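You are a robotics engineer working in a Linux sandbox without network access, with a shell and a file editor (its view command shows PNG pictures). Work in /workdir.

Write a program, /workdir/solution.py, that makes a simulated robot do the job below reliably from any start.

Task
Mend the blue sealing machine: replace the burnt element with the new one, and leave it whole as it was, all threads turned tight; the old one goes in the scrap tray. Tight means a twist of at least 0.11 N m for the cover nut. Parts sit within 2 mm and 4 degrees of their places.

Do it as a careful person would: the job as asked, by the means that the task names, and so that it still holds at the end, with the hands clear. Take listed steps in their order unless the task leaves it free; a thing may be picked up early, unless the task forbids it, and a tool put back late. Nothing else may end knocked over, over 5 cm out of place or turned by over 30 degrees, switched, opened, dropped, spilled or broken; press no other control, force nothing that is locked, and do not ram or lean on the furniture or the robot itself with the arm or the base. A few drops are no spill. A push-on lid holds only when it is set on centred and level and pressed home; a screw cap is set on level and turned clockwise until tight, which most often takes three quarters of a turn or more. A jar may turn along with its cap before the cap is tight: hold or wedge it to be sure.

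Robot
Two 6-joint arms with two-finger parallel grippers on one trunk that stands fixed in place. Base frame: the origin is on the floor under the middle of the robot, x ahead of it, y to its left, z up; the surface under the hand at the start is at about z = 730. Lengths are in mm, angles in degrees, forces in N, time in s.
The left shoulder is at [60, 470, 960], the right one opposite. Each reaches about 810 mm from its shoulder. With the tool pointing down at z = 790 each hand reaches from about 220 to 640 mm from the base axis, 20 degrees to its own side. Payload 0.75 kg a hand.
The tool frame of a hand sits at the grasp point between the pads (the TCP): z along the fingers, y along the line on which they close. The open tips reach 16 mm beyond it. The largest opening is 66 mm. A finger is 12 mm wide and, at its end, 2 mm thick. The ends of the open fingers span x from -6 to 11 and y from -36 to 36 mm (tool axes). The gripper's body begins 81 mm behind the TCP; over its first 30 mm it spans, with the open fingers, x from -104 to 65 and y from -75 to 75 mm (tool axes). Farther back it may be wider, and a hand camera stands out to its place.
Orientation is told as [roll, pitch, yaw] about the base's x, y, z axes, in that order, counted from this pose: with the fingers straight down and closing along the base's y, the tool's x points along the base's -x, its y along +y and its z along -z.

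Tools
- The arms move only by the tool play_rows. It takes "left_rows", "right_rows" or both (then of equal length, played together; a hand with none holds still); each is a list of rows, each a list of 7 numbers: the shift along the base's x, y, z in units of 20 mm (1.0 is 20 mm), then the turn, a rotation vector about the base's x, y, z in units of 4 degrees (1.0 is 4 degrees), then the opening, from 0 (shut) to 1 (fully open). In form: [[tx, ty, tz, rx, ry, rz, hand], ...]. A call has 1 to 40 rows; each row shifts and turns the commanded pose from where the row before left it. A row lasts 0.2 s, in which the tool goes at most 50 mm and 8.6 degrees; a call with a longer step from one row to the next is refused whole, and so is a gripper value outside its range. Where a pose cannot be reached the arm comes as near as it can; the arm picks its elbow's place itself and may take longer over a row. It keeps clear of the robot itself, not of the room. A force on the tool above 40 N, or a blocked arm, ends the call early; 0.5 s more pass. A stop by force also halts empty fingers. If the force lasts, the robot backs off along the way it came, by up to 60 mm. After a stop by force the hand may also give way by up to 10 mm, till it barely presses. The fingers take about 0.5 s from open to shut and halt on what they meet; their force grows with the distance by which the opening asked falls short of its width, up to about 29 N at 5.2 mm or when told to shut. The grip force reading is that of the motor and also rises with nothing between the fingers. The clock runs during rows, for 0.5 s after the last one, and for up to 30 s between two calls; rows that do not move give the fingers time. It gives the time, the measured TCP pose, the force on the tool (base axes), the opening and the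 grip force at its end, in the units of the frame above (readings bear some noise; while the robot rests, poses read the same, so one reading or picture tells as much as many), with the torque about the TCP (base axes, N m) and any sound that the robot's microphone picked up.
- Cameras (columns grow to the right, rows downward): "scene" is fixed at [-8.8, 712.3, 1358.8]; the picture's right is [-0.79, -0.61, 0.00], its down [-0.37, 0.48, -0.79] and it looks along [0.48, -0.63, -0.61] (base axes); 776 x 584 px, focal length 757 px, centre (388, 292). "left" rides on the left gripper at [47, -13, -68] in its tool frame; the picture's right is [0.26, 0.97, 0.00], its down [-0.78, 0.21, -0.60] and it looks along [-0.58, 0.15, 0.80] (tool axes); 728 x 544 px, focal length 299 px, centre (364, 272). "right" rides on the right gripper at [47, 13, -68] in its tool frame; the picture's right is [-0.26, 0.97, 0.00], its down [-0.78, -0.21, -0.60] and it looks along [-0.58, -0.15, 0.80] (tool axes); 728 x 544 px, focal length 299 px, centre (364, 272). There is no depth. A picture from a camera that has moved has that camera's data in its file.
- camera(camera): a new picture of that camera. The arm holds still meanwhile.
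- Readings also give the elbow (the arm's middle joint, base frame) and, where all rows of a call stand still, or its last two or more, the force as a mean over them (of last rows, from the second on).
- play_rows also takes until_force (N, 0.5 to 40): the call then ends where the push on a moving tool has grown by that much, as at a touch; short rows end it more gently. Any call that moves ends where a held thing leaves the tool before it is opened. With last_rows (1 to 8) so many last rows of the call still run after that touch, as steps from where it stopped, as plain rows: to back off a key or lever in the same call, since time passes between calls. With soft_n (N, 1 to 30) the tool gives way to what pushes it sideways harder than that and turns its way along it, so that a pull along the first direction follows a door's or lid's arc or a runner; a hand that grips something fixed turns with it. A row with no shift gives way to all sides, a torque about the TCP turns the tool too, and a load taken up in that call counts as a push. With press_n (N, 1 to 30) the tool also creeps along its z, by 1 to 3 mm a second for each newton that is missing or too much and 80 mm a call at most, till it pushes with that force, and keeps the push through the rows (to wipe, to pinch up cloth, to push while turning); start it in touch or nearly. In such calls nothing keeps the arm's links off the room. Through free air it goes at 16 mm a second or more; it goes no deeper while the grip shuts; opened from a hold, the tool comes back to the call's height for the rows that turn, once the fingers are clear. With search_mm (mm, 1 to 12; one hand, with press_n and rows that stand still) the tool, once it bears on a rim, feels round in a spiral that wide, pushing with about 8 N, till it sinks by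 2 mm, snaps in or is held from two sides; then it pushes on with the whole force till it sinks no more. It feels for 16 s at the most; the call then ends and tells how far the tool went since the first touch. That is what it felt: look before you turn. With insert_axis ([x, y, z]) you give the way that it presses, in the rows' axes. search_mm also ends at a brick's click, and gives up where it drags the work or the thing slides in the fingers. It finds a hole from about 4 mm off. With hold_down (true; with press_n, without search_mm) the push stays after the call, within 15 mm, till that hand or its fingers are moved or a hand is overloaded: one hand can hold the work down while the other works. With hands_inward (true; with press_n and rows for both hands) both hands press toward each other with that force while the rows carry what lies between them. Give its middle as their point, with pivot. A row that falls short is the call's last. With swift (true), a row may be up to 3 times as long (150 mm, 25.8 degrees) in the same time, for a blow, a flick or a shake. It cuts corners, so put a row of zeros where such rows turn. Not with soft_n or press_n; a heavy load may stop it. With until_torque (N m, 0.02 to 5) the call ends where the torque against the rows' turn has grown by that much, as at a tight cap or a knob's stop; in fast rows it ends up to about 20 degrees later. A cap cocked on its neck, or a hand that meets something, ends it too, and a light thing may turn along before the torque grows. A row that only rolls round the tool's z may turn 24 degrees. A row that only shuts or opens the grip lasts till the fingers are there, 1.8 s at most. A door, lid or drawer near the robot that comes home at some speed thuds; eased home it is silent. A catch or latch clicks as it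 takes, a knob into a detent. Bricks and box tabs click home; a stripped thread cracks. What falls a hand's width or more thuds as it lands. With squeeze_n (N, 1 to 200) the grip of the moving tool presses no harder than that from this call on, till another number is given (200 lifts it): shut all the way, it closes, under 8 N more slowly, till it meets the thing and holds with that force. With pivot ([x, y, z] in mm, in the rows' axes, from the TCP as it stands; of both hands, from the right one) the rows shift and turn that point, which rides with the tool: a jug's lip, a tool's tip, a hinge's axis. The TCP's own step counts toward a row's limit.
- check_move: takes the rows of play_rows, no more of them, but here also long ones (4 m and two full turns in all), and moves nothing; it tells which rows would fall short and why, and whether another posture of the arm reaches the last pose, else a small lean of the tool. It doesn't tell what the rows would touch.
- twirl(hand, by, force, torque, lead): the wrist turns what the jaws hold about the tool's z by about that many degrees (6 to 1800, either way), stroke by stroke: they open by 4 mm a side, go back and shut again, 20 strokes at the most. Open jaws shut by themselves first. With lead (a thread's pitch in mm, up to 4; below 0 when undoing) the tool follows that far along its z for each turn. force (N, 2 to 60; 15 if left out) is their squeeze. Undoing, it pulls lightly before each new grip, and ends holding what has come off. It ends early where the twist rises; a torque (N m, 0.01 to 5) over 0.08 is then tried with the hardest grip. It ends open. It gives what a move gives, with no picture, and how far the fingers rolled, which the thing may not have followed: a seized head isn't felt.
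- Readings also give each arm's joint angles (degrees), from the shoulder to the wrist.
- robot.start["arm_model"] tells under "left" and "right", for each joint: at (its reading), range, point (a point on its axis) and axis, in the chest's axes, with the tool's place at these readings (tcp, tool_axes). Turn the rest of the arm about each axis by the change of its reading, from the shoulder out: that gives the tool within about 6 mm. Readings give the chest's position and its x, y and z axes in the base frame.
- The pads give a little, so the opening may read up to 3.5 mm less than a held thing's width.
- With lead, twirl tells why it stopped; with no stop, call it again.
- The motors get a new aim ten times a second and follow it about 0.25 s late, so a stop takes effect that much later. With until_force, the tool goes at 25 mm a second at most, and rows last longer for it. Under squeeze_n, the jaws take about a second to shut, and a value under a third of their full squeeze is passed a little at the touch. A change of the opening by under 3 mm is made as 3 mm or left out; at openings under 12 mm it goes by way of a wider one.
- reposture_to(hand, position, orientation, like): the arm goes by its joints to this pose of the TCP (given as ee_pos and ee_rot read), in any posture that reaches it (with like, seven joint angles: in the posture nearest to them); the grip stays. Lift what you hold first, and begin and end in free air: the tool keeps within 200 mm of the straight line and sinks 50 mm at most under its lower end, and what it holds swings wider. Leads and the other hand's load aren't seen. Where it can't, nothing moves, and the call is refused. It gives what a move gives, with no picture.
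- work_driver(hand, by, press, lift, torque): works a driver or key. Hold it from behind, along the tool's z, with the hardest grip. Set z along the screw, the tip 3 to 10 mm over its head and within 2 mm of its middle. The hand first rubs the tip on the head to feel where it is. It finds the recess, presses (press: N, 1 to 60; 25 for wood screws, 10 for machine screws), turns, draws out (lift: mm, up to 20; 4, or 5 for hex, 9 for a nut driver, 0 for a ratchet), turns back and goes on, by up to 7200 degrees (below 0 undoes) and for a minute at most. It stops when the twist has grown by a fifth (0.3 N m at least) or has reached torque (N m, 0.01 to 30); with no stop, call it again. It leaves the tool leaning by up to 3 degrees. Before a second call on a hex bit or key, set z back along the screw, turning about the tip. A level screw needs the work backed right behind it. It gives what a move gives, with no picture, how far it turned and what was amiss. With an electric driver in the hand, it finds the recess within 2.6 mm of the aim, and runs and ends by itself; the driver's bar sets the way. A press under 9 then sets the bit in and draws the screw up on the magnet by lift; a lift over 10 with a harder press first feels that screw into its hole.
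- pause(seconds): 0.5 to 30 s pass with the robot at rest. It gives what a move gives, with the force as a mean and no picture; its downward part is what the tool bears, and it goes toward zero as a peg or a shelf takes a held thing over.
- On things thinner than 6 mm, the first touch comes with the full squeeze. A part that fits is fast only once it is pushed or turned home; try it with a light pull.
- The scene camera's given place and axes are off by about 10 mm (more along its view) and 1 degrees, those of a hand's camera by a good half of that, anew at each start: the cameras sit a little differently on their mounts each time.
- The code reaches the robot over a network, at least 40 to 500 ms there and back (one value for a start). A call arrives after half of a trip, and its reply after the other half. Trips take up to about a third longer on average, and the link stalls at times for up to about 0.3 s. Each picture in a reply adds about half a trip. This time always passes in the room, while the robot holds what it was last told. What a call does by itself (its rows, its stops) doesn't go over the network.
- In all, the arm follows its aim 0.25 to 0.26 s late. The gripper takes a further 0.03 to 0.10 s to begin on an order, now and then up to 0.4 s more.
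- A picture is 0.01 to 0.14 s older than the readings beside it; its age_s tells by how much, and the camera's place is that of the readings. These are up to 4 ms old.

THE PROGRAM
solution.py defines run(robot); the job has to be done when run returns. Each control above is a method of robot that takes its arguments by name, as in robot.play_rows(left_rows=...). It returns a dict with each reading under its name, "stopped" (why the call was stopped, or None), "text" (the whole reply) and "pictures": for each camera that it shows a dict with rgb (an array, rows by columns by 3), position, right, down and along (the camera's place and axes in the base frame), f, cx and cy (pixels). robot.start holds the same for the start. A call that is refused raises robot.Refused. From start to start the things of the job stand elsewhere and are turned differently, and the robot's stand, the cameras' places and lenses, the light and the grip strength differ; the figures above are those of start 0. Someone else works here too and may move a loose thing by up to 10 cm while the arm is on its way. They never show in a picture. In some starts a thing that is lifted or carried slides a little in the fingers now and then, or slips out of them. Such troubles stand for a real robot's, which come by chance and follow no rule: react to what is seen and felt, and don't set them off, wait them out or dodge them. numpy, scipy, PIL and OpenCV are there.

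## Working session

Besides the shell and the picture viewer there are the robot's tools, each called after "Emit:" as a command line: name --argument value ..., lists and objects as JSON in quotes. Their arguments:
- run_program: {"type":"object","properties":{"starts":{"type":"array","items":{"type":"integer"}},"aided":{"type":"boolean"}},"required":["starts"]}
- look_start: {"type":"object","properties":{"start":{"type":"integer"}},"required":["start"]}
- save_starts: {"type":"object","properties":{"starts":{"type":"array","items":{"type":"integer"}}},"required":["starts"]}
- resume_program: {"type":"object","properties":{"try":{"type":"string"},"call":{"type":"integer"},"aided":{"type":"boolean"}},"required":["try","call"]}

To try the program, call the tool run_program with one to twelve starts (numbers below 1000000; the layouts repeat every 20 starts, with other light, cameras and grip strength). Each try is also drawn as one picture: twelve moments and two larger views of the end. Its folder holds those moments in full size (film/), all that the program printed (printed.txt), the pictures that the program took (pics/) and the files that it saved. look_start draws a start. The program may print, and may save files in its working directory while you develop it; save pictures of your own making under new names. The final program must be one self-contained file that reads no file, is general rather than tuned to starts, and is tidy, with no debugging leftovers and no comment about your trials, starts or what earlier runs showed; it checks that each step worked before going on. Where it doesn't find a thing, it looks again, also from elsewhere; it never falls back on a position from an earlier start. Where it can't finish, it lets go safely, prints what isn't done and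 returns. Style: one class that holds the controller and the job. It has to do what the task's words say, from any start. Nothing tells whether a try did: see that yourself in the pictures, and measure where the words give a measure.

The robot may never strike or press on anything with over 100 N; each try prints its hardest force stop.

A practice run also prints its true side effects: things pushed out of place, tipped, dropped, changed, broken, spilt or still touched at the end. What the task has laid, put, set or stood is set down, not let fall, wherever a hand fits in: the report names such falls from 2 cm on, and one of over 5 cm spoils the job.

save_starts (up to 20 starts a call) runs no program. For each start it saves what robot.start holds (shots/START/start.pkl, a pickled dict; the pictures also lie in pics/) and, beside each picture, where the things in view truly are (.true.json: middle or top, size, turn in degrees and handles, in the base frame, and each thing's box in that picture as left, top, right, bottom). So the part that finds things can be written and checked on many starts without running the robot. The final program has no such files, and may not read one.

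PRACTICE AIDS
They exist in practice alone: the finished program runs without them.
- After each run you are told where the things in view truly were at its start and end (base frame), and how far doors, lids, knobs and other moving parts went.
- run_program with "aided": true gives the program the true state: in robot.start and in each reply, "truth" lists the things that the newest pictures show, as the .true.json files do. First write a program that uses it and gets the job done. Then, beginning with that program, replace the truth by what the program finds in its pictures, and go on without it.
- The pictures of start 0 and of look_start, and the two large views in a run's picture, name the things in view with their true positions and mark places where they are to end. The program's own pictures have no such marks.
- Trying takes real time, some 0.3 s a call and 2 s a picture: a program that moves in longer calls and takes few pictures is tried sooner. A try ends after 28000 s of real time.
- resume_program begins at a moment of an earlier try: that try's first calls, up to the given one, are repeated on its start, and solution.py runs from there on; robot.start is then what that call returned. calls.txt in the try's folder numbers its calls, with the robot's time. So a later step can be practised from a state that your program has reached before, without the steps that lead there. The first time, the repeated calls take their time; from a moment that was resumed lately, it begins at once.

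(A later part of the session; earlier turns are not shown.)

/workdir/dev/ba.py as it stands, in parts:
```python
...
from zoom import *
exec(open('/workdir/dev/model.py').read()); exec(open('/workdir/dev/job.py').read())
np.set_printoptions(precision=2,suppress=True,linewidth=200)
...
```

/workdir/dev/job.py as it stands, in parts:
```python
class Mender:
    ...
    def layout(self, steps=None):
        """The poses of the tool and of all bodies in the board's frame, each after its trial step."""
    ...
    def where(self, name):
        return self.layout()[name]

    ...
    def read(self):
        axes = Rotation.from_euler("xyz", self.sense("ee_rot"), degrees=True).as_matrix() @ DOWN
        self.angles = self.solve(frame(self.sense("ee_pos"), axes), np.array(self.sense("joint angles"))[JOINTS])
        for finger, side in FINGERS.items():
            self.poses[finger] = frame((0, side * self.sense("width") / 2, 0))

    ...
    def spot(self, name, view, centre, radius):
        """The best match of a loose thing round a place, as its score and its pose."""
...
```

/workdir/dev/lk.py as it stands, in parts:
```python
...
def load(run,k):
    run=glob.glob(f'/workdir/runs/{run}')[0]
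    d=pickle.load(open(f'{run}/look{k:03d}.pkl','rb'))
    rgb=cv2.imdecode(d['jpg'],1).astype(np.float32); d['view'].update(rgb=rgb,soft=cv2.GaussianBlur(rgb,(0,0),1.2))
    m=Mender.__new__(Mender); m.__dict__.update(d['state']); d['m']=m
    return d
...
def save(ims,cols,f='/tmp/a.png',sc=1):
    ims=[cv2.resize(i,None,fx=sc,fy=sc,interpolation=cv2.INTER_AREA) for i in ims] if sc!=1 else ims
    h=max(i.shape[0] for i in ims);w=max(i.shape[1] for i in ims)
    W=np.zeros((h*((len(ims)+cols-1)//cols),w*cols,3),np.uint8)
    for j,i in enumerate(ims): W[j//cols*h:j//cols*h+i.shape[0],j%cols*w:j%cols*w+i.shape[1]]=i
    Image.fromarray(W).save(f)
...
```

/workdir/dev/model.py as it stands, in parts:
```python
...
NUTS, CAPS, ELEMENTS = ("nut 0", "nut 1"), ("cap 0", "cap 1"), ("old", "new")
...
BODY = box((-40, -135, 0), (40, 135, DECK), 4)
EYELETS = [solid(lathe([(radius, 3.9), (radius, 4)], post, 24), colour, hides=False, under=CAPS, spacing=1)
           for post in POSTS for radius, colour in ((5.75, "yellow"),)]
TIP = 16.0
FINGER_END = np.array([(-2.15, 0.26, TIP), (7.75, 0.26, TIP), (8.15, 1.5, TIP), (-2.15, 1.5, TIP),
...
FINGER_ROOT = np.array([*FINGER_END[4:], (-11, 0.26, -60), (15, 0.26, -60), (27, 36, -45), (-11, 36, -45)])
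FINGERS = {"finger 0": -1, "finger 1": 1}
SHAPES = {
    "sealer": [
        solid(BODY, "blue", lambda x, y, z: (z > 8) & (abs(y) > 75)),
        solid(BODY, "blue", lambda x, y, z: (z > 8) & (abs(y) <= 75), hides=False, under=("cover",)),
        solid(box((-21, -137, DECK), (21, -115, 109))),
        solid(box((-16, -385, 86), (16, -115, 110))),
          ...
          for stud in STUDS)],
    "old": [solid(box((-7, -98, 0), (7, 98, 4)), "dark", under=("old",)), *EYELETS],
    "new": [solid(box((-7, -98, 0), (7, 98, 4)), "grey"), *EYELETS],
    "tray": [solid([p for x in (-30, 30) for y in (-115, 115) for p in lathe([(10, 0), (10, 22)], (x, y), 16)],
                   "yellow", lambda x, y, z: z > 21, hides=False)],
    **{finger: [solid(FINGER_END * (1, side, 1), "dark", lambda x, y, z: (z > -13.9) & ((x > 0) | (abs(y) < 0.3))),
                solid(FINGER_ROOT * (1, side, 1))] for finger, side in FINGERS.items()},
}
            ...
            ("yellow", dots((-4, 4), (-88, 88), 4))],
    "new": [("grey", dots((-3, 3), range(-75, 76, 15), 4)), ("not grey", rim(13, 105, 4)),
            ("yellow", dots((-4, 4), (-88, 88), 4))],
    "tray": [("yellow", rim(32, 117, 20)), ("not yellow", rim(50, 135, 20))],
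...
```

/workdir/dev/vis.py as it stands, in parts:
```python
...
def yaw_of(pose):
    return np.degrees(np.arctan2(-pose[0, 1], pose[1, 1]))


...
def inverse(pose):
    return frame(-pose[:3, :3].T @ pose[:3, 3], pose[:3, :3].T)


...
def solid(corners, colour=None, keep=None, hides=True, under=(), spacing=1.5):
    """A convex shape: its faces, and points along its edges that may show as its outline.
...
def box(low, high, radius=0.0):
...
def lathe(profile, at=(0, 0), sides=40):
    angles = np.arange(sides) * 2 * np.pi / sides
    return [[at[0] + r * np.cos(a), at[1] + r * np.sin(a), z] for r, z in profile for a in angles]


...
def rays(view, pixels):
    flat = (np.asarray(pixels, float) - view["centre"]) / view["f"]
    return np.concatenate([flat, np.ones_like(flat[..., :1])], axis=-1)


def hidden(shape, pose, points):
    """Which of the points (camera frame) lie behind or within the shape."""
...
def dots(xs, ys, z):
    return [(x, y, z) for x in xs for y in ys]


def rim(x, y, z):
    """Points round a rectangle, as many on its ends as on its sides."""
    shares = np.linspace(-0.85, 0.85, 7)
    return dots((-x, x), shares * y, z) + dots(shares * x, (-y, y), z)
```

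```bash
cd /workdir; head -32 runs/013_start12/log.txt | cut -c1-260; echo ...; sed -n '/step park_cover/,$p' runs/013_start12/log.txt | cut -c1-220 | head -50
```

```text
== step calibrate
      . [2] t=3.0 p=[ -81.94 -671.13  301.4 ] yaw=-3.2 tilt=[ 0.4  -0.02] F=[6.3, -1.3, 1.5] M=[0.04, -0.1, 0.09] w=66.1 g=0.1
      . [3] t=6.8 p=[  0.58   1.57 205.8 ] yaw=-0.1 tilt=[-0.4  0.5] F=[-7.0, 5.4, -1.1] M=[0.0, 0.12, -0.08] w=66.1 g=0.1
look 1 [4] joints:0.00[0.16 0.04 0.07 0.52 0.41 0.11] camera:0.70[-4.75 -5.89 13.86 -0.18  0.23 -0.09] board:0.00[ 5.23  4.96 -0.08 -0.   -0.   -0.38] cover:1.00[-0.31  0.15  0.04] sealer:0.90[] len=455
      . [5] t=9.0 p=[  0.89  -0.49 146.02] yaw=0.1 tilt=[-0.5  0.5] F=[0.5, 0.0, 3.2] M=[0.03, 0.09, 0.14] w=66.1 g=0.1
look 2 [6] joints:0.00[-0.02 -0.38  0.29  0.25  0.04 -0.17] camera:0.69[-0.51 -0.14  0.02 -0.09  0.32  0.07] board:0.00[-1.85  0.35  1.29  0.    0.08  0.  ] cover:1.00[-0.03 -0.05 -0.  ] sealer:0.85[] len=482
      . [7] t=14.0 p=[ -0.96 -18.53 143.93] yaw=80.0 tilt=[-0.34  0.36] F=[-5.5, 6.7, -0.2] M=[-0.08, -0.02, -0.07] w=29.9 g=0.0
look 3 [8] joints:0.00[-0.06  0.28 -0.2   0.01 -0.56  0.37] camera:0.70[-0.27  0.21  0.03  0.22  0.21  0.08] board:0.00[ 2.61 -1.68 -1.26 -0.09 -0.02  0.64] cover:0.93[0.04 0.04 0.01] sealer:0.88[] len=430
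      . [10] t=27.9 p=[-11.18  -0.71 145.98] yaw=170.0 tilt=[0.49 0.02] F=[5.8, -7.1, -2.5] M=[0.07, 0.06, 0.14] w=49.9 g=0.1
look 4 [11] joints:0.00[ 0.87  0.01  0.17  0.1  -0.17 -0.16] camera:0.69[ 0.02 -0.02  0.03 -0.02 -0.01 -0.01] board:0.00[-4.92 -5.33 -0.95 -0.04  0.   -1.11] cover:0.78[0.07 0.06 0.  ] sealer:0.83[] len=512
      . [12] t=33.5 p=[ -1.82  41.09 138.21] yaw=-90.2 tilt=[-0.3  -0.57] F=[5.9, -4.5, -1.9] M=[0.17, 0.02, -0.15] w=20.0 g=0.1
look 5 [13] joints:0.00[ 0.07  0.08 -0.15 -0.13  0.06  0.17] camera:0.94[ 0.03  0.05 -0.03  0.03 -0.01  0.  ] board:0.00[ 0.75 -0.62  0.44 -0.02 -0.1   0.12] cover:1.00[ 0.02 -0.06 -0.  ] sealer:0.81[] len=426
      . [14] t=37.2 p=[-51.37 113.72 160.3 ] yaw=-39.8 tilt=[ 0.19 -0.34] F=[5.2, -4.6, -1.8] M=[-0.05, 0.04, -0.04] w=66.1 g=0.1
look 6 [15] joints:0.00[ 0.13 -0.26  0.16  0.05  0.03 -0.28] camera:0.72[-0.02 -0.02 -0.   -0.01  0.01  0.  ] board:0.00[-1.11 -0.2   1.32 -0.07  0.   -0.39] cover:0.78[-0.   -0.01  0.  ] sealer:0.83[] len=362
      . [16] t=43.1 p=[-51.92 -84.81 156.84] yaw=20.7 tilt=[ 0.29 -0.06] F=[-5.0, 8.0, -0.5] M=[-0.09, -0.08, -0.13] w=40.0 g=0.2
look 7 [17] joints:0.00[ 0.05  0.11 -0.11 -0.03 -0.16 -0.11] camera:0.54[ 0.01 -0.   -0.01 -0.01 -0.   -0.  ] board:0.00[-0.4  -0.82 -0.17  0.   -0.03 -0.27] cover:0.95[-0.    0.02  0.  ] sealer:0.81[] len=248
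      . [18] t=46.3 p=[ -1.66  -2.32 131.11] yaw=0.6 tilt=[-0.33 -0.25] F=[6.5, -6.9, -2.2] M=[0.05, 0.07, 0.12] w=66.1 g=0.0
look 8 [19] joints:0.00[ 0.09 -0.03 -0.   -0.04  0.16 -0.02] camera:0.65[-0.01 -0.   -0.   -0.    0.01 -0.  ] board:0.00[-0.11  0.28  0.13  0.01 -0.02 -0.05] cover:1.00[-0.03 -0.01  0.  ] sealer:0.84[] len=455
== checkpoint calibrate 19 46.3
== step locate_tray
      . [20] t=49.4 p=[-78.66  60.3  222.46] yaw=0.4 tilt=[ 0.03 -0.28] F=[6.2, -4.3, 0.7] M=[-0.12, -0.02, -0.02] w=66.1 g=0.1
spot 9 [21] tray 0.42 (array([-48.66,  45.3 ,   0.  ]), np.float64(-15.999999999999996))
      . [22] t=54.1 p=[ -2.27 239.96 219.47] yaw=-0.3 tilt=[-0.46  0.11] F=[-7.1, 0.5, -1.9] M=[0.0, -0.05, 0.1] w=66.1 g=0.0
spot 10 [23] tray 0.43 (array([-17.27, 374.96,   0.  ]), np.float64(4.0))
      . [24] t=61.6 p=[-129.22 -247.19  215.42] yaw=0.4 tilt=[0.26 0.36] F=[-2.9, 6.9, -1.0] M=[0.08, 0.13, -0.16] w=66.1 g=0.0
spot 11 [25] tray 1.00 (array([-123.22, -175.19,    0.  ]), np.float64(-0.0))
      . [26] t=64.2 p=[-115.49 -175.63  185.74] yaw=-0.1 tilt=[-0.3  0.5] F=[4.5, -11.1, 0.2] M=[0.11, -0.05, 0.12] w=66.1 g=0.1
spot 12 [27] tray 0.88 (array([-120.22, -175.19,    0.  ]), np.float64(-0.0))
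look 13 [27] board:0.00[-2.2   0.14 -0.28] sealer:0.87[1.56 1.04 0.07] tray:0.96[ 0.31  3.65 -0.2   0.08] len=299
== checkpoint locate_tray 27 64.2
== step locate_new
      . [28] t=68.6 p=[-79.25  61.23 225.46] yaw=-0.4 tilt=[ 0.35 -0.23] F=[3.6, -5.5, -0.3] M=[-0.02, -0.12, 0.12] w=66.1 g=0.1
...
== step park_cover
      . [244] t=427.1 p=[-76.25 104.56 146.12] yaw=-0.4 tilt=[ 0.21 -0.23] F=[1.0, -1.1, -4.0] M=[-0.03, 0.06, -0.11] w=32.5 g=0.1
      . [245] t=431.1 p=[ -0.41 240.88 217.49] yaw=0.5 tilt=[-0.51  0.13] F=[-6.6, -0.6, -1.4] M=[0.01, -0.09, 0.14] w=66.1 g=0.0
look 47 [246] board:0.00[ 0.06 -0.11  0.05] sealer:0.80[ 0.4  -0.52 -0.08] len=96
      . [247] t=435.8 p=[  9.22   1.67 140.86] yaw=0.2 tilt=[-0.47  0.53] F=[-6.5, 5.3, 0.6] M=[-0.03, 0.07, -0.04] w=66.1 g=0.0
look 48 [248] board:0.00[-0.45 -0.15 -0.01] sealer:0.83[-1.02  0.76 -0.17] len=308
      . [249] t=441.8 p=[ -1.5   -0.54 100.54] yaw=-90.1 tilt=[-0.51  0.32] F=[1.0, 0.1, 2.2] M=[0.05, 0.1, 0.12] w=33.9 g=0.0
look 49 [250] board:0.00[ 0.17 -0.06 -0.18] sealer:0.81[-0.    0.22  0.22] len=235
      . [251] t=443.2 p=[-0.25  0.92 88.73] yaw=-90.2 tilt=[-0.07  0.24] F=[0.5, -0.6, 3.3] M=[0.01, 0.14, -0.07] w=33.9 g=0.1
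      . [252] t=444.4 p=[-1.16  1.31 88.64] yaw=-89.5 tilt=[-0.27  0.24] F=[0.3, 0.3, -4.3] M=[0.0, -0.1, -0.1] w=33.9 g=0.0
      . [253] t=445.5 p=[ 0.88 -1.7  93.02] yaw=-90.1 tilt=[ 0.13 -0.27] F=[3.9, -3.6, -3.1] M=[0.11, 0.01, 0.08] w=33.9 g=0.0
look 50 [254] board:0.00[ 0.03 -0.07 -0.23] sealer:0.82[-0.07 -0.01 -0.01] len=231
      . [255] t=446.9 p=[ 1.07  0.21 77.48] yaw=-89.6 tilt=[0.29 0.07] F=[1.5, 0.5, 3.8] M=[0.01, 0.09, -0.05] w=33.9 g=0.0
      . [256] t=448.1 p=[-0.93  0.19 77.5 ] yaw=-89.7 tilt=[-0.21  0.07] F=[6.6, -6.0, -3.6] M=[0.11, 0.05, 0.07] w=33.9 g=0.1
look 51 [257] board:0.00[ 0.79  0.1  -0.25] sealer:0.70[-0.12  0.33  0.25] len=236
      . [258] t=449.6 p=[-0.39  0.4  77.13] yaw=-90.0 tilt=[-0.03 -0.11] F=[5.5, -5.6, 0.6] M=[0.02, 0.05, 0.08] w=21.2 g=33.0
      . [259] t=452.4 p=[-1.14  0.92 91.52] yaw=-90.1 tilt=[-0.44 -0.02] F=[0.1, 0.0, -5.4] M=[-0.01, -0.1, 0.04] w=21.2 g=32.5
   [260] stopped in row 4 (left hand): the held thing left the tool; the commanded pose is now the measured one
      . [260] t=454.2 p=[ -0.22   1.77 148.12] yaw=-90.7 tilt=[ 0.32 -0.57] F=[3.2, -2.1, 1.7] M=[0.04, 0.06, -0.02] w=0.0 g=25.4
Traceback (most recent call last):
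  File "solution.py", line 1022, in do
    getattr(self, step)(*arguments)
    ~~~~~~~~~~~~~~~~~~~^^^^^^^^^^^^
  File "solution.py", line 866, in park
    self.put(name, room)
    ~~~~~~~~^^^^^^^^^^^^
  File "solution.py", line 849, in put
    self.travel(raised(tool, 10))
    ~~~~~~~~~~~^^^^^^^^^^^^^^^^^^
  File "solution.py", line 585, in travel
    self.move(up, across, pose)
    ~~~~~~~~~^^^^^^^^^^^^^^^^^^
  File "solution.py", line 552, in move
    raise RuntimeError(f"a move was stopped: {stopped}")
RuntimeError: a move was stopped: stopped in row 4 (left hand): the held thing left the tool; the commanded pose is now the measured one
```

View /workdir/runs/013_start12/film.png

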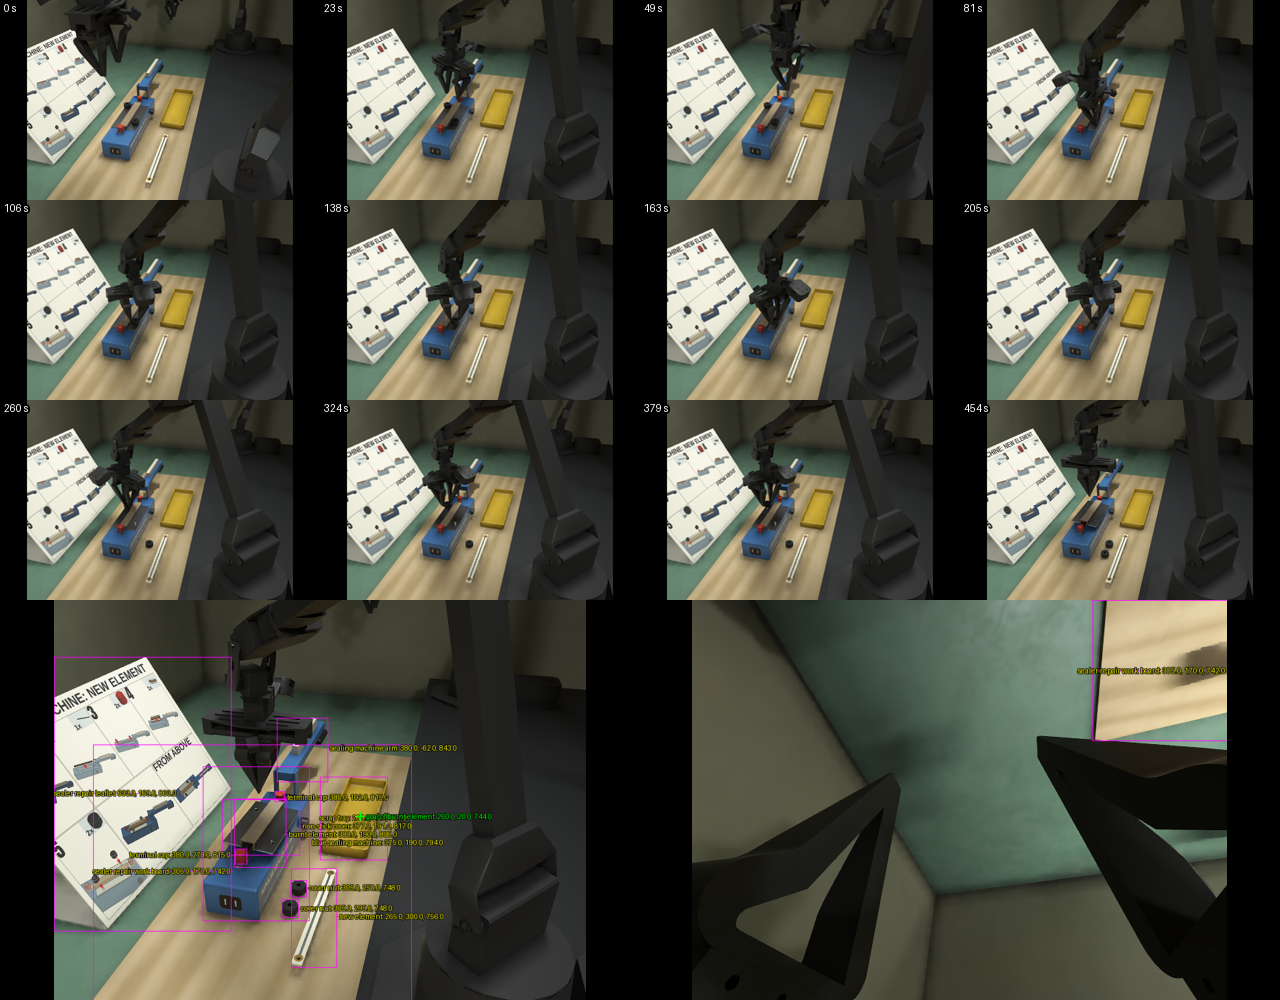

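```bash
cd /workdir; grep -E "^(look|spot|==|   \[)" runs/013_start7/log.txt | cut -c1-170 | sed -n '10,200p' | grep -v checkpoint
```

```text
== step locate_tray
spot 9 [21] tray 0.84 (array([-118.  , -163.16,    0.  ]), np.float64(4.0))
spot 10 [23] tray 0.95 (array([-121.  , -172.16,    0.  ]), np.float64(-0.0))
look 11 [23] board:0.00[-0.52  0.26  0.13] sealer:0.80[0.2  1.06 0.22] tray:0.94[ 1.28  2.14 -0.17  0.02] len=287
== step locate_new
spot 12 [25] new 0.69 (array([-114.44,   45.09,   14.  ]), np.float64(-2.0))
spot 13 [27] new 0.73 (array([-112.44,  105.09,    0.  ]), np.float64(-0.0))
look 14 [27] board:0.00[0.31 0.04 0.05] sealer:0.86[-0.45 -0.79 -0.17] new:0.83[ 0.43  2.47  1.37 -0.04] len=412
== step unscrew_nut0
look 15 [29] board:0.00[-0.31  0.06 -0.01] sealer:0.92[ 0.5  -0.29 -0.08] len=403
look 16 [31] board:0.00[0.12 0.06 0.24] sealer:0.63[-0.64 -0.05  0.13] len=202
look 17 [52] board:0.00[ 0.2  -0.04  0.19] sealer:0.68[-0.51 -0.01 -0.45] nut 0:0.50[1.52] len=169
look 18 [64] board:0.00[ 0.05 -0.09  0.28] sealer:0.69[0.67 0.13 0.32] nut 0:0.51[1.4] len=179
look 19 [75] board:0.00[ 0.01 -0.14  0.17] sealer:0.69[-0.41 -0.46 -0.31] nut 0:0.52[0.19] len=168
look 20 [87] board:0.00[-0.05 -0.1   0.14] sealer:0.66[-1.27  0.05  0.54] nut 0:0.50[1.18] len=179
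look 21 [99] board:0.00[ 0.19 -0.1   0.21] sealer:0.66[0.1  0.14 0.38] nut 0:0.45[0.5] len=184
look 22 [111] board:0.00[ 0.02 -0.08  0.15] sealer:0.68[-1.91 -0.32  0.53] nut 0:0.46[1.33] len=177
look 23 [123] board:0.00[0.03 0.09 0.2 ] sealer:0.74[-0.1   0.1   0.16] nut 0:0.49[0.47] len=178
== step park_nut0
look 24 [126] board:0.00[-0.38  0.02 -0.17] sealer:0.86[ 1.11 -0.05  0.4 ] len=165
look 25 [128] board:0.00[-0.28  0.13  0.02] sealer:0.94[-0.46  0.35 -0.08] len=425
look 26 [130] board:0.00[0.07 0.13 0.14] sealer:0.74[-0.37  0.11  0.14] len=233
look 27 [132] board:0.00[-0.04  0.15  0.22] sealer:0.69[ 0.07 -0.22  0.01] len=203
look 28 [134] board:0.00[0.39 0.08 0.18] sealer:0.67[-0.45 -0.54 -0.55] len=175
look 29 [144] board:0.00[-1.8  -0.08 -0.34] sealer:0.00[0. 0. 0.] nut 0:0.80[ 2.09  1.03 -0.11] len=88
== step unscrew_nut1
look 30 [147] board:0.00[-0.04  0.11 -0.01] sealer:0.95[0.84 0.67 0.34] len=360
look 31 [149] board:0.00[ 0.33  0.04 -0.01] sealer:0.93[-0.1  -0.17  0.04] len=330
look 32 [169] board:0.00[ 0.54  0.19 -0.07] sealer:0.68[-0.32  0.32  0.16] nut 1:0.68[1.59] len=302
look 33 [181] board:0.00[ 0.5   0.24 -0.08] sealer:0.68[0.06 0.05 0.01] nut 1:0.70[0.88] len=313
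look 34 [193] board:0.00[ 0.34  0.18 -0.04] sealer:0.69[-0.22 -0.15 -0.  ] nut 1:0.69[0.9] len=314
look 35 [204] board:0.00[ 0.43  0.23 -0.07] sealer:0.69[ 0.2   0.17 -0.08] nut 1:0.68[0.89] len=314
look 36 [214] board:0.00[ 0.28  0.15 -0.04] sealer:0.67[ 0.02 -0.13  0.04] nut 1:0.71[0.88] len=314
look 37 [226] board:0.00[ 0.52  0.17 -0.04] sealer:0.68[-0.21  0.16 -0.01] nut 1:0.69[0.95] len=313
look 38 [237] board:0.00[ 0.37  0.17 -0.07] sealer:0.70[-0.11 -0.05 -0.02] nut 1:0.62[0.77] len=326
== step park_nut1
look 39 [240] board:0.00[-0.75 -0.11 -0.26] sealer:0.87[ 1.02 -0.07 -0.35] len=143
look 40 [242] board:0.00[ 0.01 -0.06 -0.01] sealer:0.86[-0.44  0.08  0.19] len=372
look 41 [244] board:0.00[ 0.31  0.15 -0.16] sealer:0.77[-0.01  0.18  0.11] len=333
look 42 [248] board:0.00[ 0.44  0.13 -0.08] sealer:0.74[-0.36 -0.07  0.09] len=322
look 43 [252] board:0.00[ 0.19  0.08 -0.05] sealer:0.66[ 0.01 -0.03 -0.02] len=287
look 44 [261] board:0.00[-1.54 -0.03 -0.46] sealer:0.13[ 0.25 -2.24  0.07] nut 1:0.82[ 2.15 -2.3  -0.16] len=95
== step park_cover
look 45 [264] board:0.00[ 0.64 -0.08  0.02] sealer:0.17[0.79 2.08 0.05] len=10
look 46 [266] board:0.00[-0.22 -0.13 -0.05] sealer:0.90[ 0.66 -0.21 -0.22] len=332
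look 47 [268] board:0.00[ 0.2   0.01 -0.33] sealer:0.89[ 0.16  0.57 -0.19] len=149
look 48 [272] board:0.00[ 0.13  0.01 -0.34] sealer:0.85[-0.11 -0.1   0.02] len=153
look 49 [276] board:0.00[ 0.3   0.02 -0.28] sealer:0.85[ 0.02 -0.3  -0.05] len=153
look 50 [285] board:0.00[-0.53  0.11  0.62] sealer:0.00[0. 0. 0.] cover:0.86[-1.83 -0.23 -0.03  0.19] len=231
== step park_cap0
look 51 [288] board:0.00[-0.26 -0.01 -0.2 ] sealer:0.82[-0.25 -0.32  0.28] len=124
look 52 [290] board:0.00[-0.18  0.06  0.16] sealer:0.93[-0.37 -0.35  0.07] len=284
look 53 [292] board:0.00[-0.55 -0.13 -0.38] sealer:0.90[ 0.61  0.25 -0.15] len=184
look 54 [295] board:0.00[-0.54 -0.06 -0.32] sealer:0.87[0.13 0.29 0.05] len=178
look 55 [299] board:0.00[-0.97  0.14 -0.3 ] sealer:0.84[-0.16 -0.02 -0.04] len=146
   [301] heard: pop
look 56 [309] board:0.00[-0.32  0.09  0.11] sealer:0.37[-0.42 -0.18  0.07] cap 0:0.90[0.23 0.19 0.1 ] len=94
== step park_cap1
look 57 [312] board:0.00[-0.39  0.07 -0.06] sealer:0.80[-0.17  0.03  0.19] len=101
look 58 [314] board:0.00[-0.01  0.12  0.17] sealer:0.95[-0.53 -0.2   0.02] len=251
look 59 [316] board:0.00[ 0.03  0.08 -0.03] sealer:0.95[ 0.1   0.3  -0.22] len=166
look 60 [318] board:0.00[0.21 0.05 0.04] sealer:0.92[-0.42 -0.    0.05] len=165
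look 61 [320] board:0.00[0.01 0.09 0.03] sealer:0.92[ 0.21 -0.15 -0.03] len=162
   [322] heard: pop
look 62 [330] board:0.00[0.4  0.02 0.08] sealer:0.00[0. 0. 0.] cap 1:0.81[-0.13  2.36  0.03] len=90
== step scrap
look 63 [333] board:0.00[-1.71  0.03  0.29] sealer:0.54[1.04 0.76 0.65] tray:0.96[ 0.07  0.01 -0.13 -0.01] len=252
look 64 [335] board:0.00[-0.15 -0.01  0.11] sealer:0.94[-0.81 -0.86 -0.56] len=255
look 65 [337] board:0.00[-0.21 -0.03 -0.07] sealer:0.90[-0.02 -0.04  0.04] len=173
look 66 [341] board:0.00[-0.31 -0.08 -0.16] sealer:0.93[-0.    0.15 -0.01] len=166
look 67 [345] board:0.00[-0.39 -0.09 -0.31] sealer:0.94[ 0.27 -0.46  0.01] len=161
look 68 [356] board:0.00[ 0.23 -0.05 -0.02] sealer:0.14[-0.08  0.   -0.03] old:0.91[-0.86  0.52  0.17  0.07] len=235
```

```bash
cd /workdir; python3 dev/lk.py 3 0.85 013_start7:12,13,14,16,20,32,29,50,56,62,67,68; sed -n '/look 18 /,/look 20 /p' runs/013_start7/log.txt | cut -c1-170
```

```text
look 18 [64] board:0.00[ 0.05 -0.09  0.28] sealer:0.69[0.67 0.13 0.32] nut 0:0.51[1.4] len=179
      . [65] t=134.8 p=[-23.74  42.47  86.44] yaw=-118.9 tilt=[ 0.71 -0.6 ] F=[4.5, 5.1, -1.9] M=[0.06, 0.05, 0.05] w=30.3 g=0.0
      . [66] t=136.2 p=[-29.5   41.12  85.07] yaw=-118.9 tilt=[-0.34 -0.24] F=[7.8, 8.9, -1.5] M=[-0.08, -0.06, -0.06] w=30.3 g=0.6
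      . [67] t=137.4 p=[-27.95  39.46  85.17] yaw=-118.6 tilt=[ 0.1 -0.7] F=[1.1, 1.2, -3.0] M=[-0.05, 0.13, -0.06] w=30.3 g=0.1
      . [68] t=138.7 p=[-28.08  42.18  86.35] yaw=-118.8 tilt=[0.03 0.01] F=[0.0, -0.2, -4.0] M=[0.1, -0.03, -0.15] w=30.3 g=0.1
      . [69] t=140.6 p=[-27.9   41.88  87.25] yaw=-118.5 tilt=[-0.02 -0.06] F=[3.6, 4.7, 0.1] M=[-0.18, 0.04, 0.02] w=21.3 g=8.5
      . [70] t=141.9 p=[-27.91  41.79  87.25] yaw=-118.5 tilt=[-0.06 -0.15] F=[-3.9, -4.6, 0.5] M=[0.19, -0.07, 0.06] w=21.3 g=8.7
      . [71] t=146.0 p=[-27.61  42.    86.57] yaw=-148.9 tilt=[-0.21 -0.15] F=[3.9, 3.8, 5.2] M=[-0.08, 0.03, -0.09] w=21.3 g=8.5
      . [72] t=147.3 p=[-27.83  41.99  86.64] yaw=-148.8 tilt=[-0.11 -0.32] F=[-4.1, -5.0, 0.5] M=[0.23, -0.12, 0.07] w=21.3 g=8.4
      . [73] t=148.6 p=[-28.86  41.01  86.74] yaw=-148.8 tilt=[-0.31 -0.56] F=[-1.4, -2.8, 0.6] M=[0.09, -0.04, 0.02] w=30.3 g=0.0
      . [74] t=151.7 p=[-28.2   43.23  87.51] yaw=0.8 tilt=[-0.37  0.02] F=[2.8, 2.8, -0.3] M=[-0.05, 0.13, 0.07] w=30.3 g=0.3
look 19 [75] board:0.00[ 0.01 -0.14  0.17] sealer:0.69[-0.41 -0.46 -0.31] nut 0:0.52[0.19] len=168
      . [76] t=154.3 p=[-26.37  42.1   86.96] yaw=-118.6 tilt=[-0.01 -0.21] F=[3.8, 2.8, -0.3] M=[-0.03, 0.09, 0.08] w=30.3 g=0.1
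      . [77] t=155.6 p=[-27.77  41.52  85.76] yaw=-118.7 tilt=[-0.2  -0.34] F=[7.4, 8.2, -2.6] M=[-0.09, 0.02, -0.04] w=30.3 g=0.2
      . [78] t=156.9 p=[-28.66  41.89  87.35] yaw=-118.2 tilt=[ 0.05 -0.12] F=[8.0, 8.3, -3.6] M=[-0.05, 0.07, -0.12] w=30.3 g=0.0
      . [79] t=158.2 p=[-27.71  43.56  87.27] yaw=-117.8 tilt=[0.3  0.34] F=[0.8, 0.6, 0.7] M=[-0.08, 0.01, -0.07] w=30.3 g=0.1
      . [80] t=159.5 p=[-29.46  42.13  87.3 ] yaw=-118.3 tilt=[-0.27 -0.06] F=[-3.0, -2.7, -1.5] M=[0.09, -0.04, 0.1] w=30.3 g=0.1
      . [81] t=161.4 p=[-28.48  40.63  87.37] yaw=-118.4 tilt=[-0.28 -0.29] F=[-2.1, -2.7, 2.6] M=[-0.03, 0.15, -0.04] w=21.3 g=7.5
      . [82] t=162.7 p=[-28.58  40.63  87.47] yaw=-118.5 tilt=[-0.28 -0.29] F=[-3.7, -3.4, 1.5] M=[0.06, -0.19, -0.04] w=21.3 g=7.6
      . [83] t=166.8 p=[-30.33  41.23  87.87] yaw=-148.9 tilt=[-0.47 -0.67] F=[2.0, 3.6, 6.7] M=[0.01, 0.16, -0.21] w=21.3 g=7.9
      . [84] t=168.1 p=[-30.43  41.23  87.86] yaw=-148.8 tilt=[-0.47 -0.66] F=[1.0, 1.1, -1.0] M=[0.13, 0.01, 0.0] w=21.3 g=7.8
      . [85] t=169.5 p=[-30.05  40.82  87.94] yaw=-148.7 tilt=[-0.36 -0.83] F=[2.0, 0.8, 0.3] M=[0.07, 0.02, 0.03] w=30.3 g=0.0
      . [86] t=172.6 p=[-31.64  41.69  88.62] yaw=0.8 tilt=[-0.89 -0.65] F=[2.9, 5.0, -0.4] M=[-0.11, 0.03, 0.12] w=30.3 g=0.1
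look 20 [87] board:0.00[-0.05 -0.1   0.14] sealer:0.66[-1.27  0.05  0.54] nut 0:0.50[1.18] len=179
```

View /tmp/a.png

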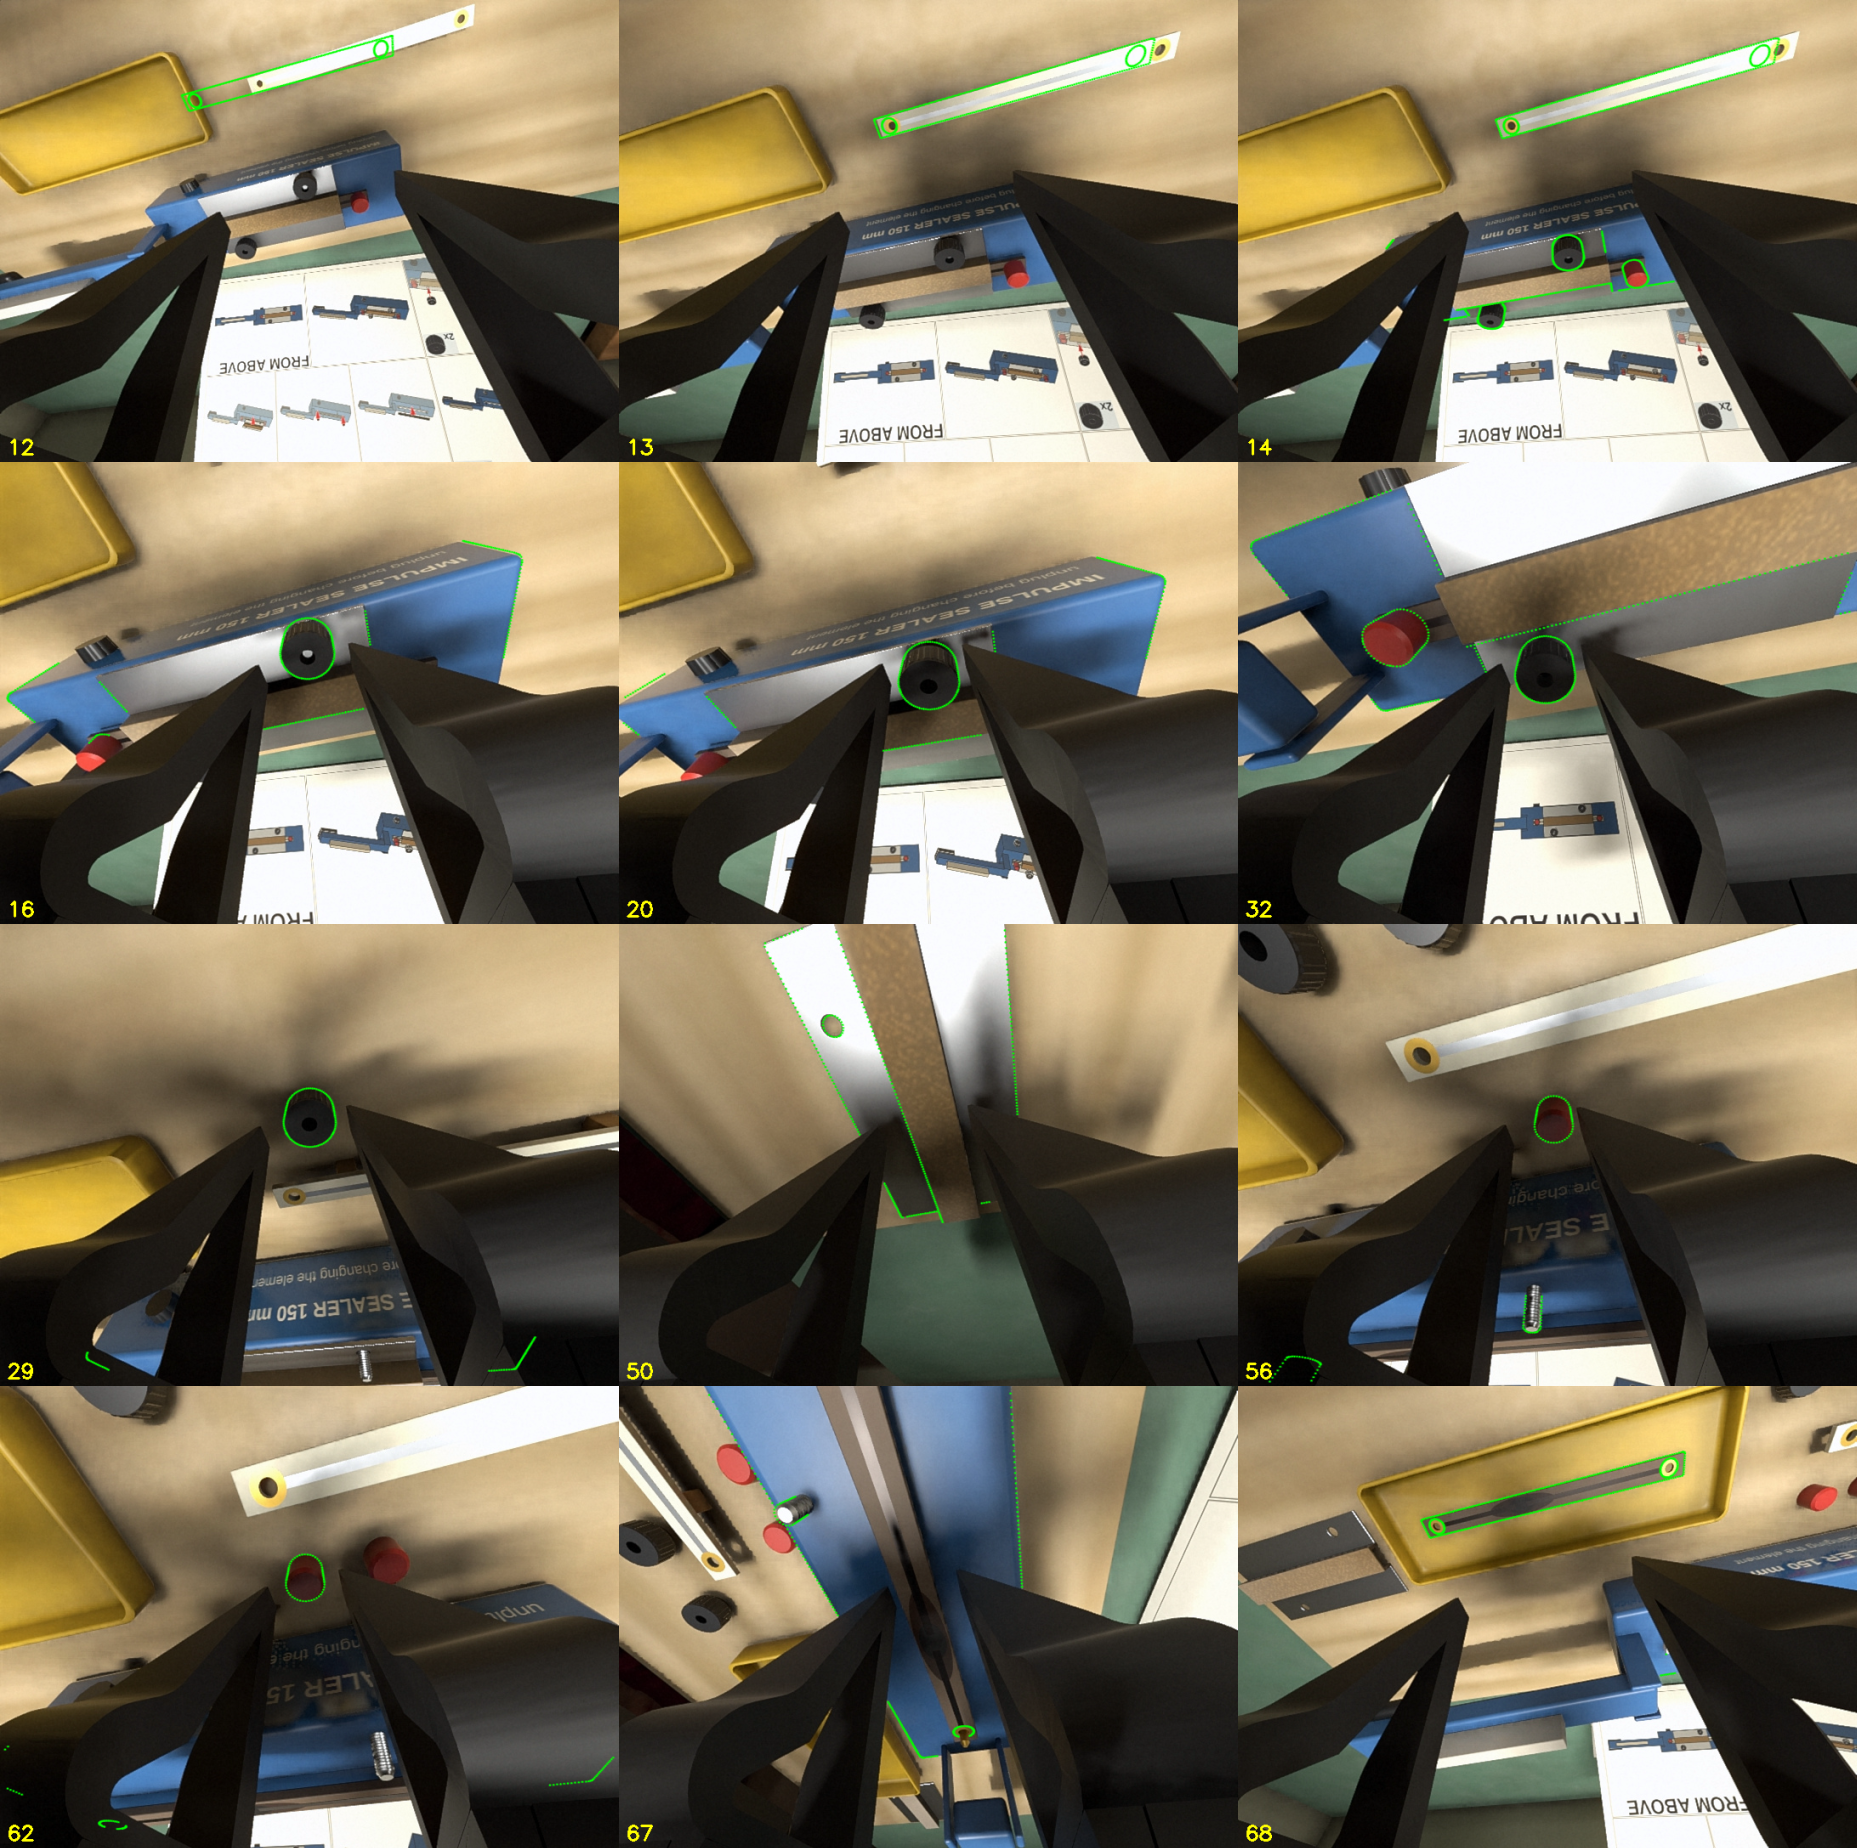

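```bash
cd /workdir/dev && python3 - <<'E'
s=open('model.py').read()
s=s.replace('''EYELETS = [solid(lathe([(radius, 3.9), (radius, 4)], post, 24), colour, hides=False, under=CAPS, spacing=1)
           for post in POSTS for radius, colour in ((5.75, "yellow"),)]
''','''EYELETS = [lathe([(5.75, 3.9), (5.75, 4)], post, 24) for post in POSTS]
''')
s=s.replace('''    "old": [solid(box((-7, -98, 0), (7, 98, 4)), "dark", under=("old",)), *EYELETS],
    "new": [solid(box((-7, -98, 0), (7, 98, 4)), "grey"), *EYELETS],''','''    "old": [solid(box((-7, -98, 0), (7, 98, 4)), "dark", under=("old",)),
            *(solid(eyelet, "yellow", hides=False, under=CAPS, spacing=1) for eyelet in EYELETS)],
    "new": [solid(box((-7, -98, 0), (7, 98, 4)), "grey"),
            *(solid(eyelet, "brown", hides=False, under=CAPS, spacing=1) for eyelet in EYELETS)],''')
s=s.replace('''    "new": [("grey", dots((-3, 3), range(-75, 76, 15), 4)), ("not grey", rim(13, 105, 4)),
            ("yellow", dots((-4, 4), (-88, 88), 4))],''','''    "new": [("grey", dots((-3, 3), range(-75, 76, 15), 4)), ("not grey", dots((-13, 13), range(-90, 91, 20), 4)),
            ("grey", dots((-3, 3), (-78, 78), 4)), ("not grey", dots((-3, 3), (-104, -88, 88, 104), 4))],''')
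s=s.replace('''FINGERS = {''','''FINGER_LINK = np.array(box((-14, 8, -70), (22, 62, -24)))
FINGERS = {''')
s=s.replace('''solid(FINGER_ROOT * (1, side, 1))]''','''solid(FINGER_ROOT * (1, side, 1)), solid(FINGER_LINK * (1, side, 1))]''')
open('model.py','w').write(s)
E
cat > /tmp/t2.py <<'E'
import sys; sys.path.insert(0,'/workdir/dev')
from lk import *
ims=[]
for run,k in (('013_start7',12),('013_start7',29),('013_start7',67),('013_start12',5),('013_start12',3),('013_start12',8)):
    d=load(run,k); m=d['m']; L=m.layout(); v=d['view']
    g=np.stack(np.meshgrid(np.arange(0,728,1.),np.arange(0,544,1.)),-1).reshape(-1,2)
    P=rays(v,g)*500; h=np.zeros(len(P),bool)
    for f in FINGERS:
        for s in SHAPES[f]: h|=hidden(s,inverse(L['camera'])@L[f],P)
    im=(255*(v['rgb']/255).clip(0,1)**.6); im[h.reshape(544,728),1]+=50
    ims.append(im.clip(0,255).astype(np.uint8))
save(ims,3,sc=.7)
for run,k in (('013_start7',12),('013_start7',13),('013_start12',14),('013_start12',15)):
    d=load(run,k); m=d['m']
    sc,p=m.spot('new',d['view'],m.where('tool')[:3,3],260); print(sc,p[:3,3],yaw_of(p))
E
python3 /tmp/t2.py
```

```text
0.93611395 [-114.44  111.09   14.  ] -2.0
0.9733529 [-115.8   110.37   14.  ] -0.0
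0.9246943 [-113.77  108.17   14.  ] 2.0
0.94374967 [-114.46  109.45   14.  ] 2.0
```

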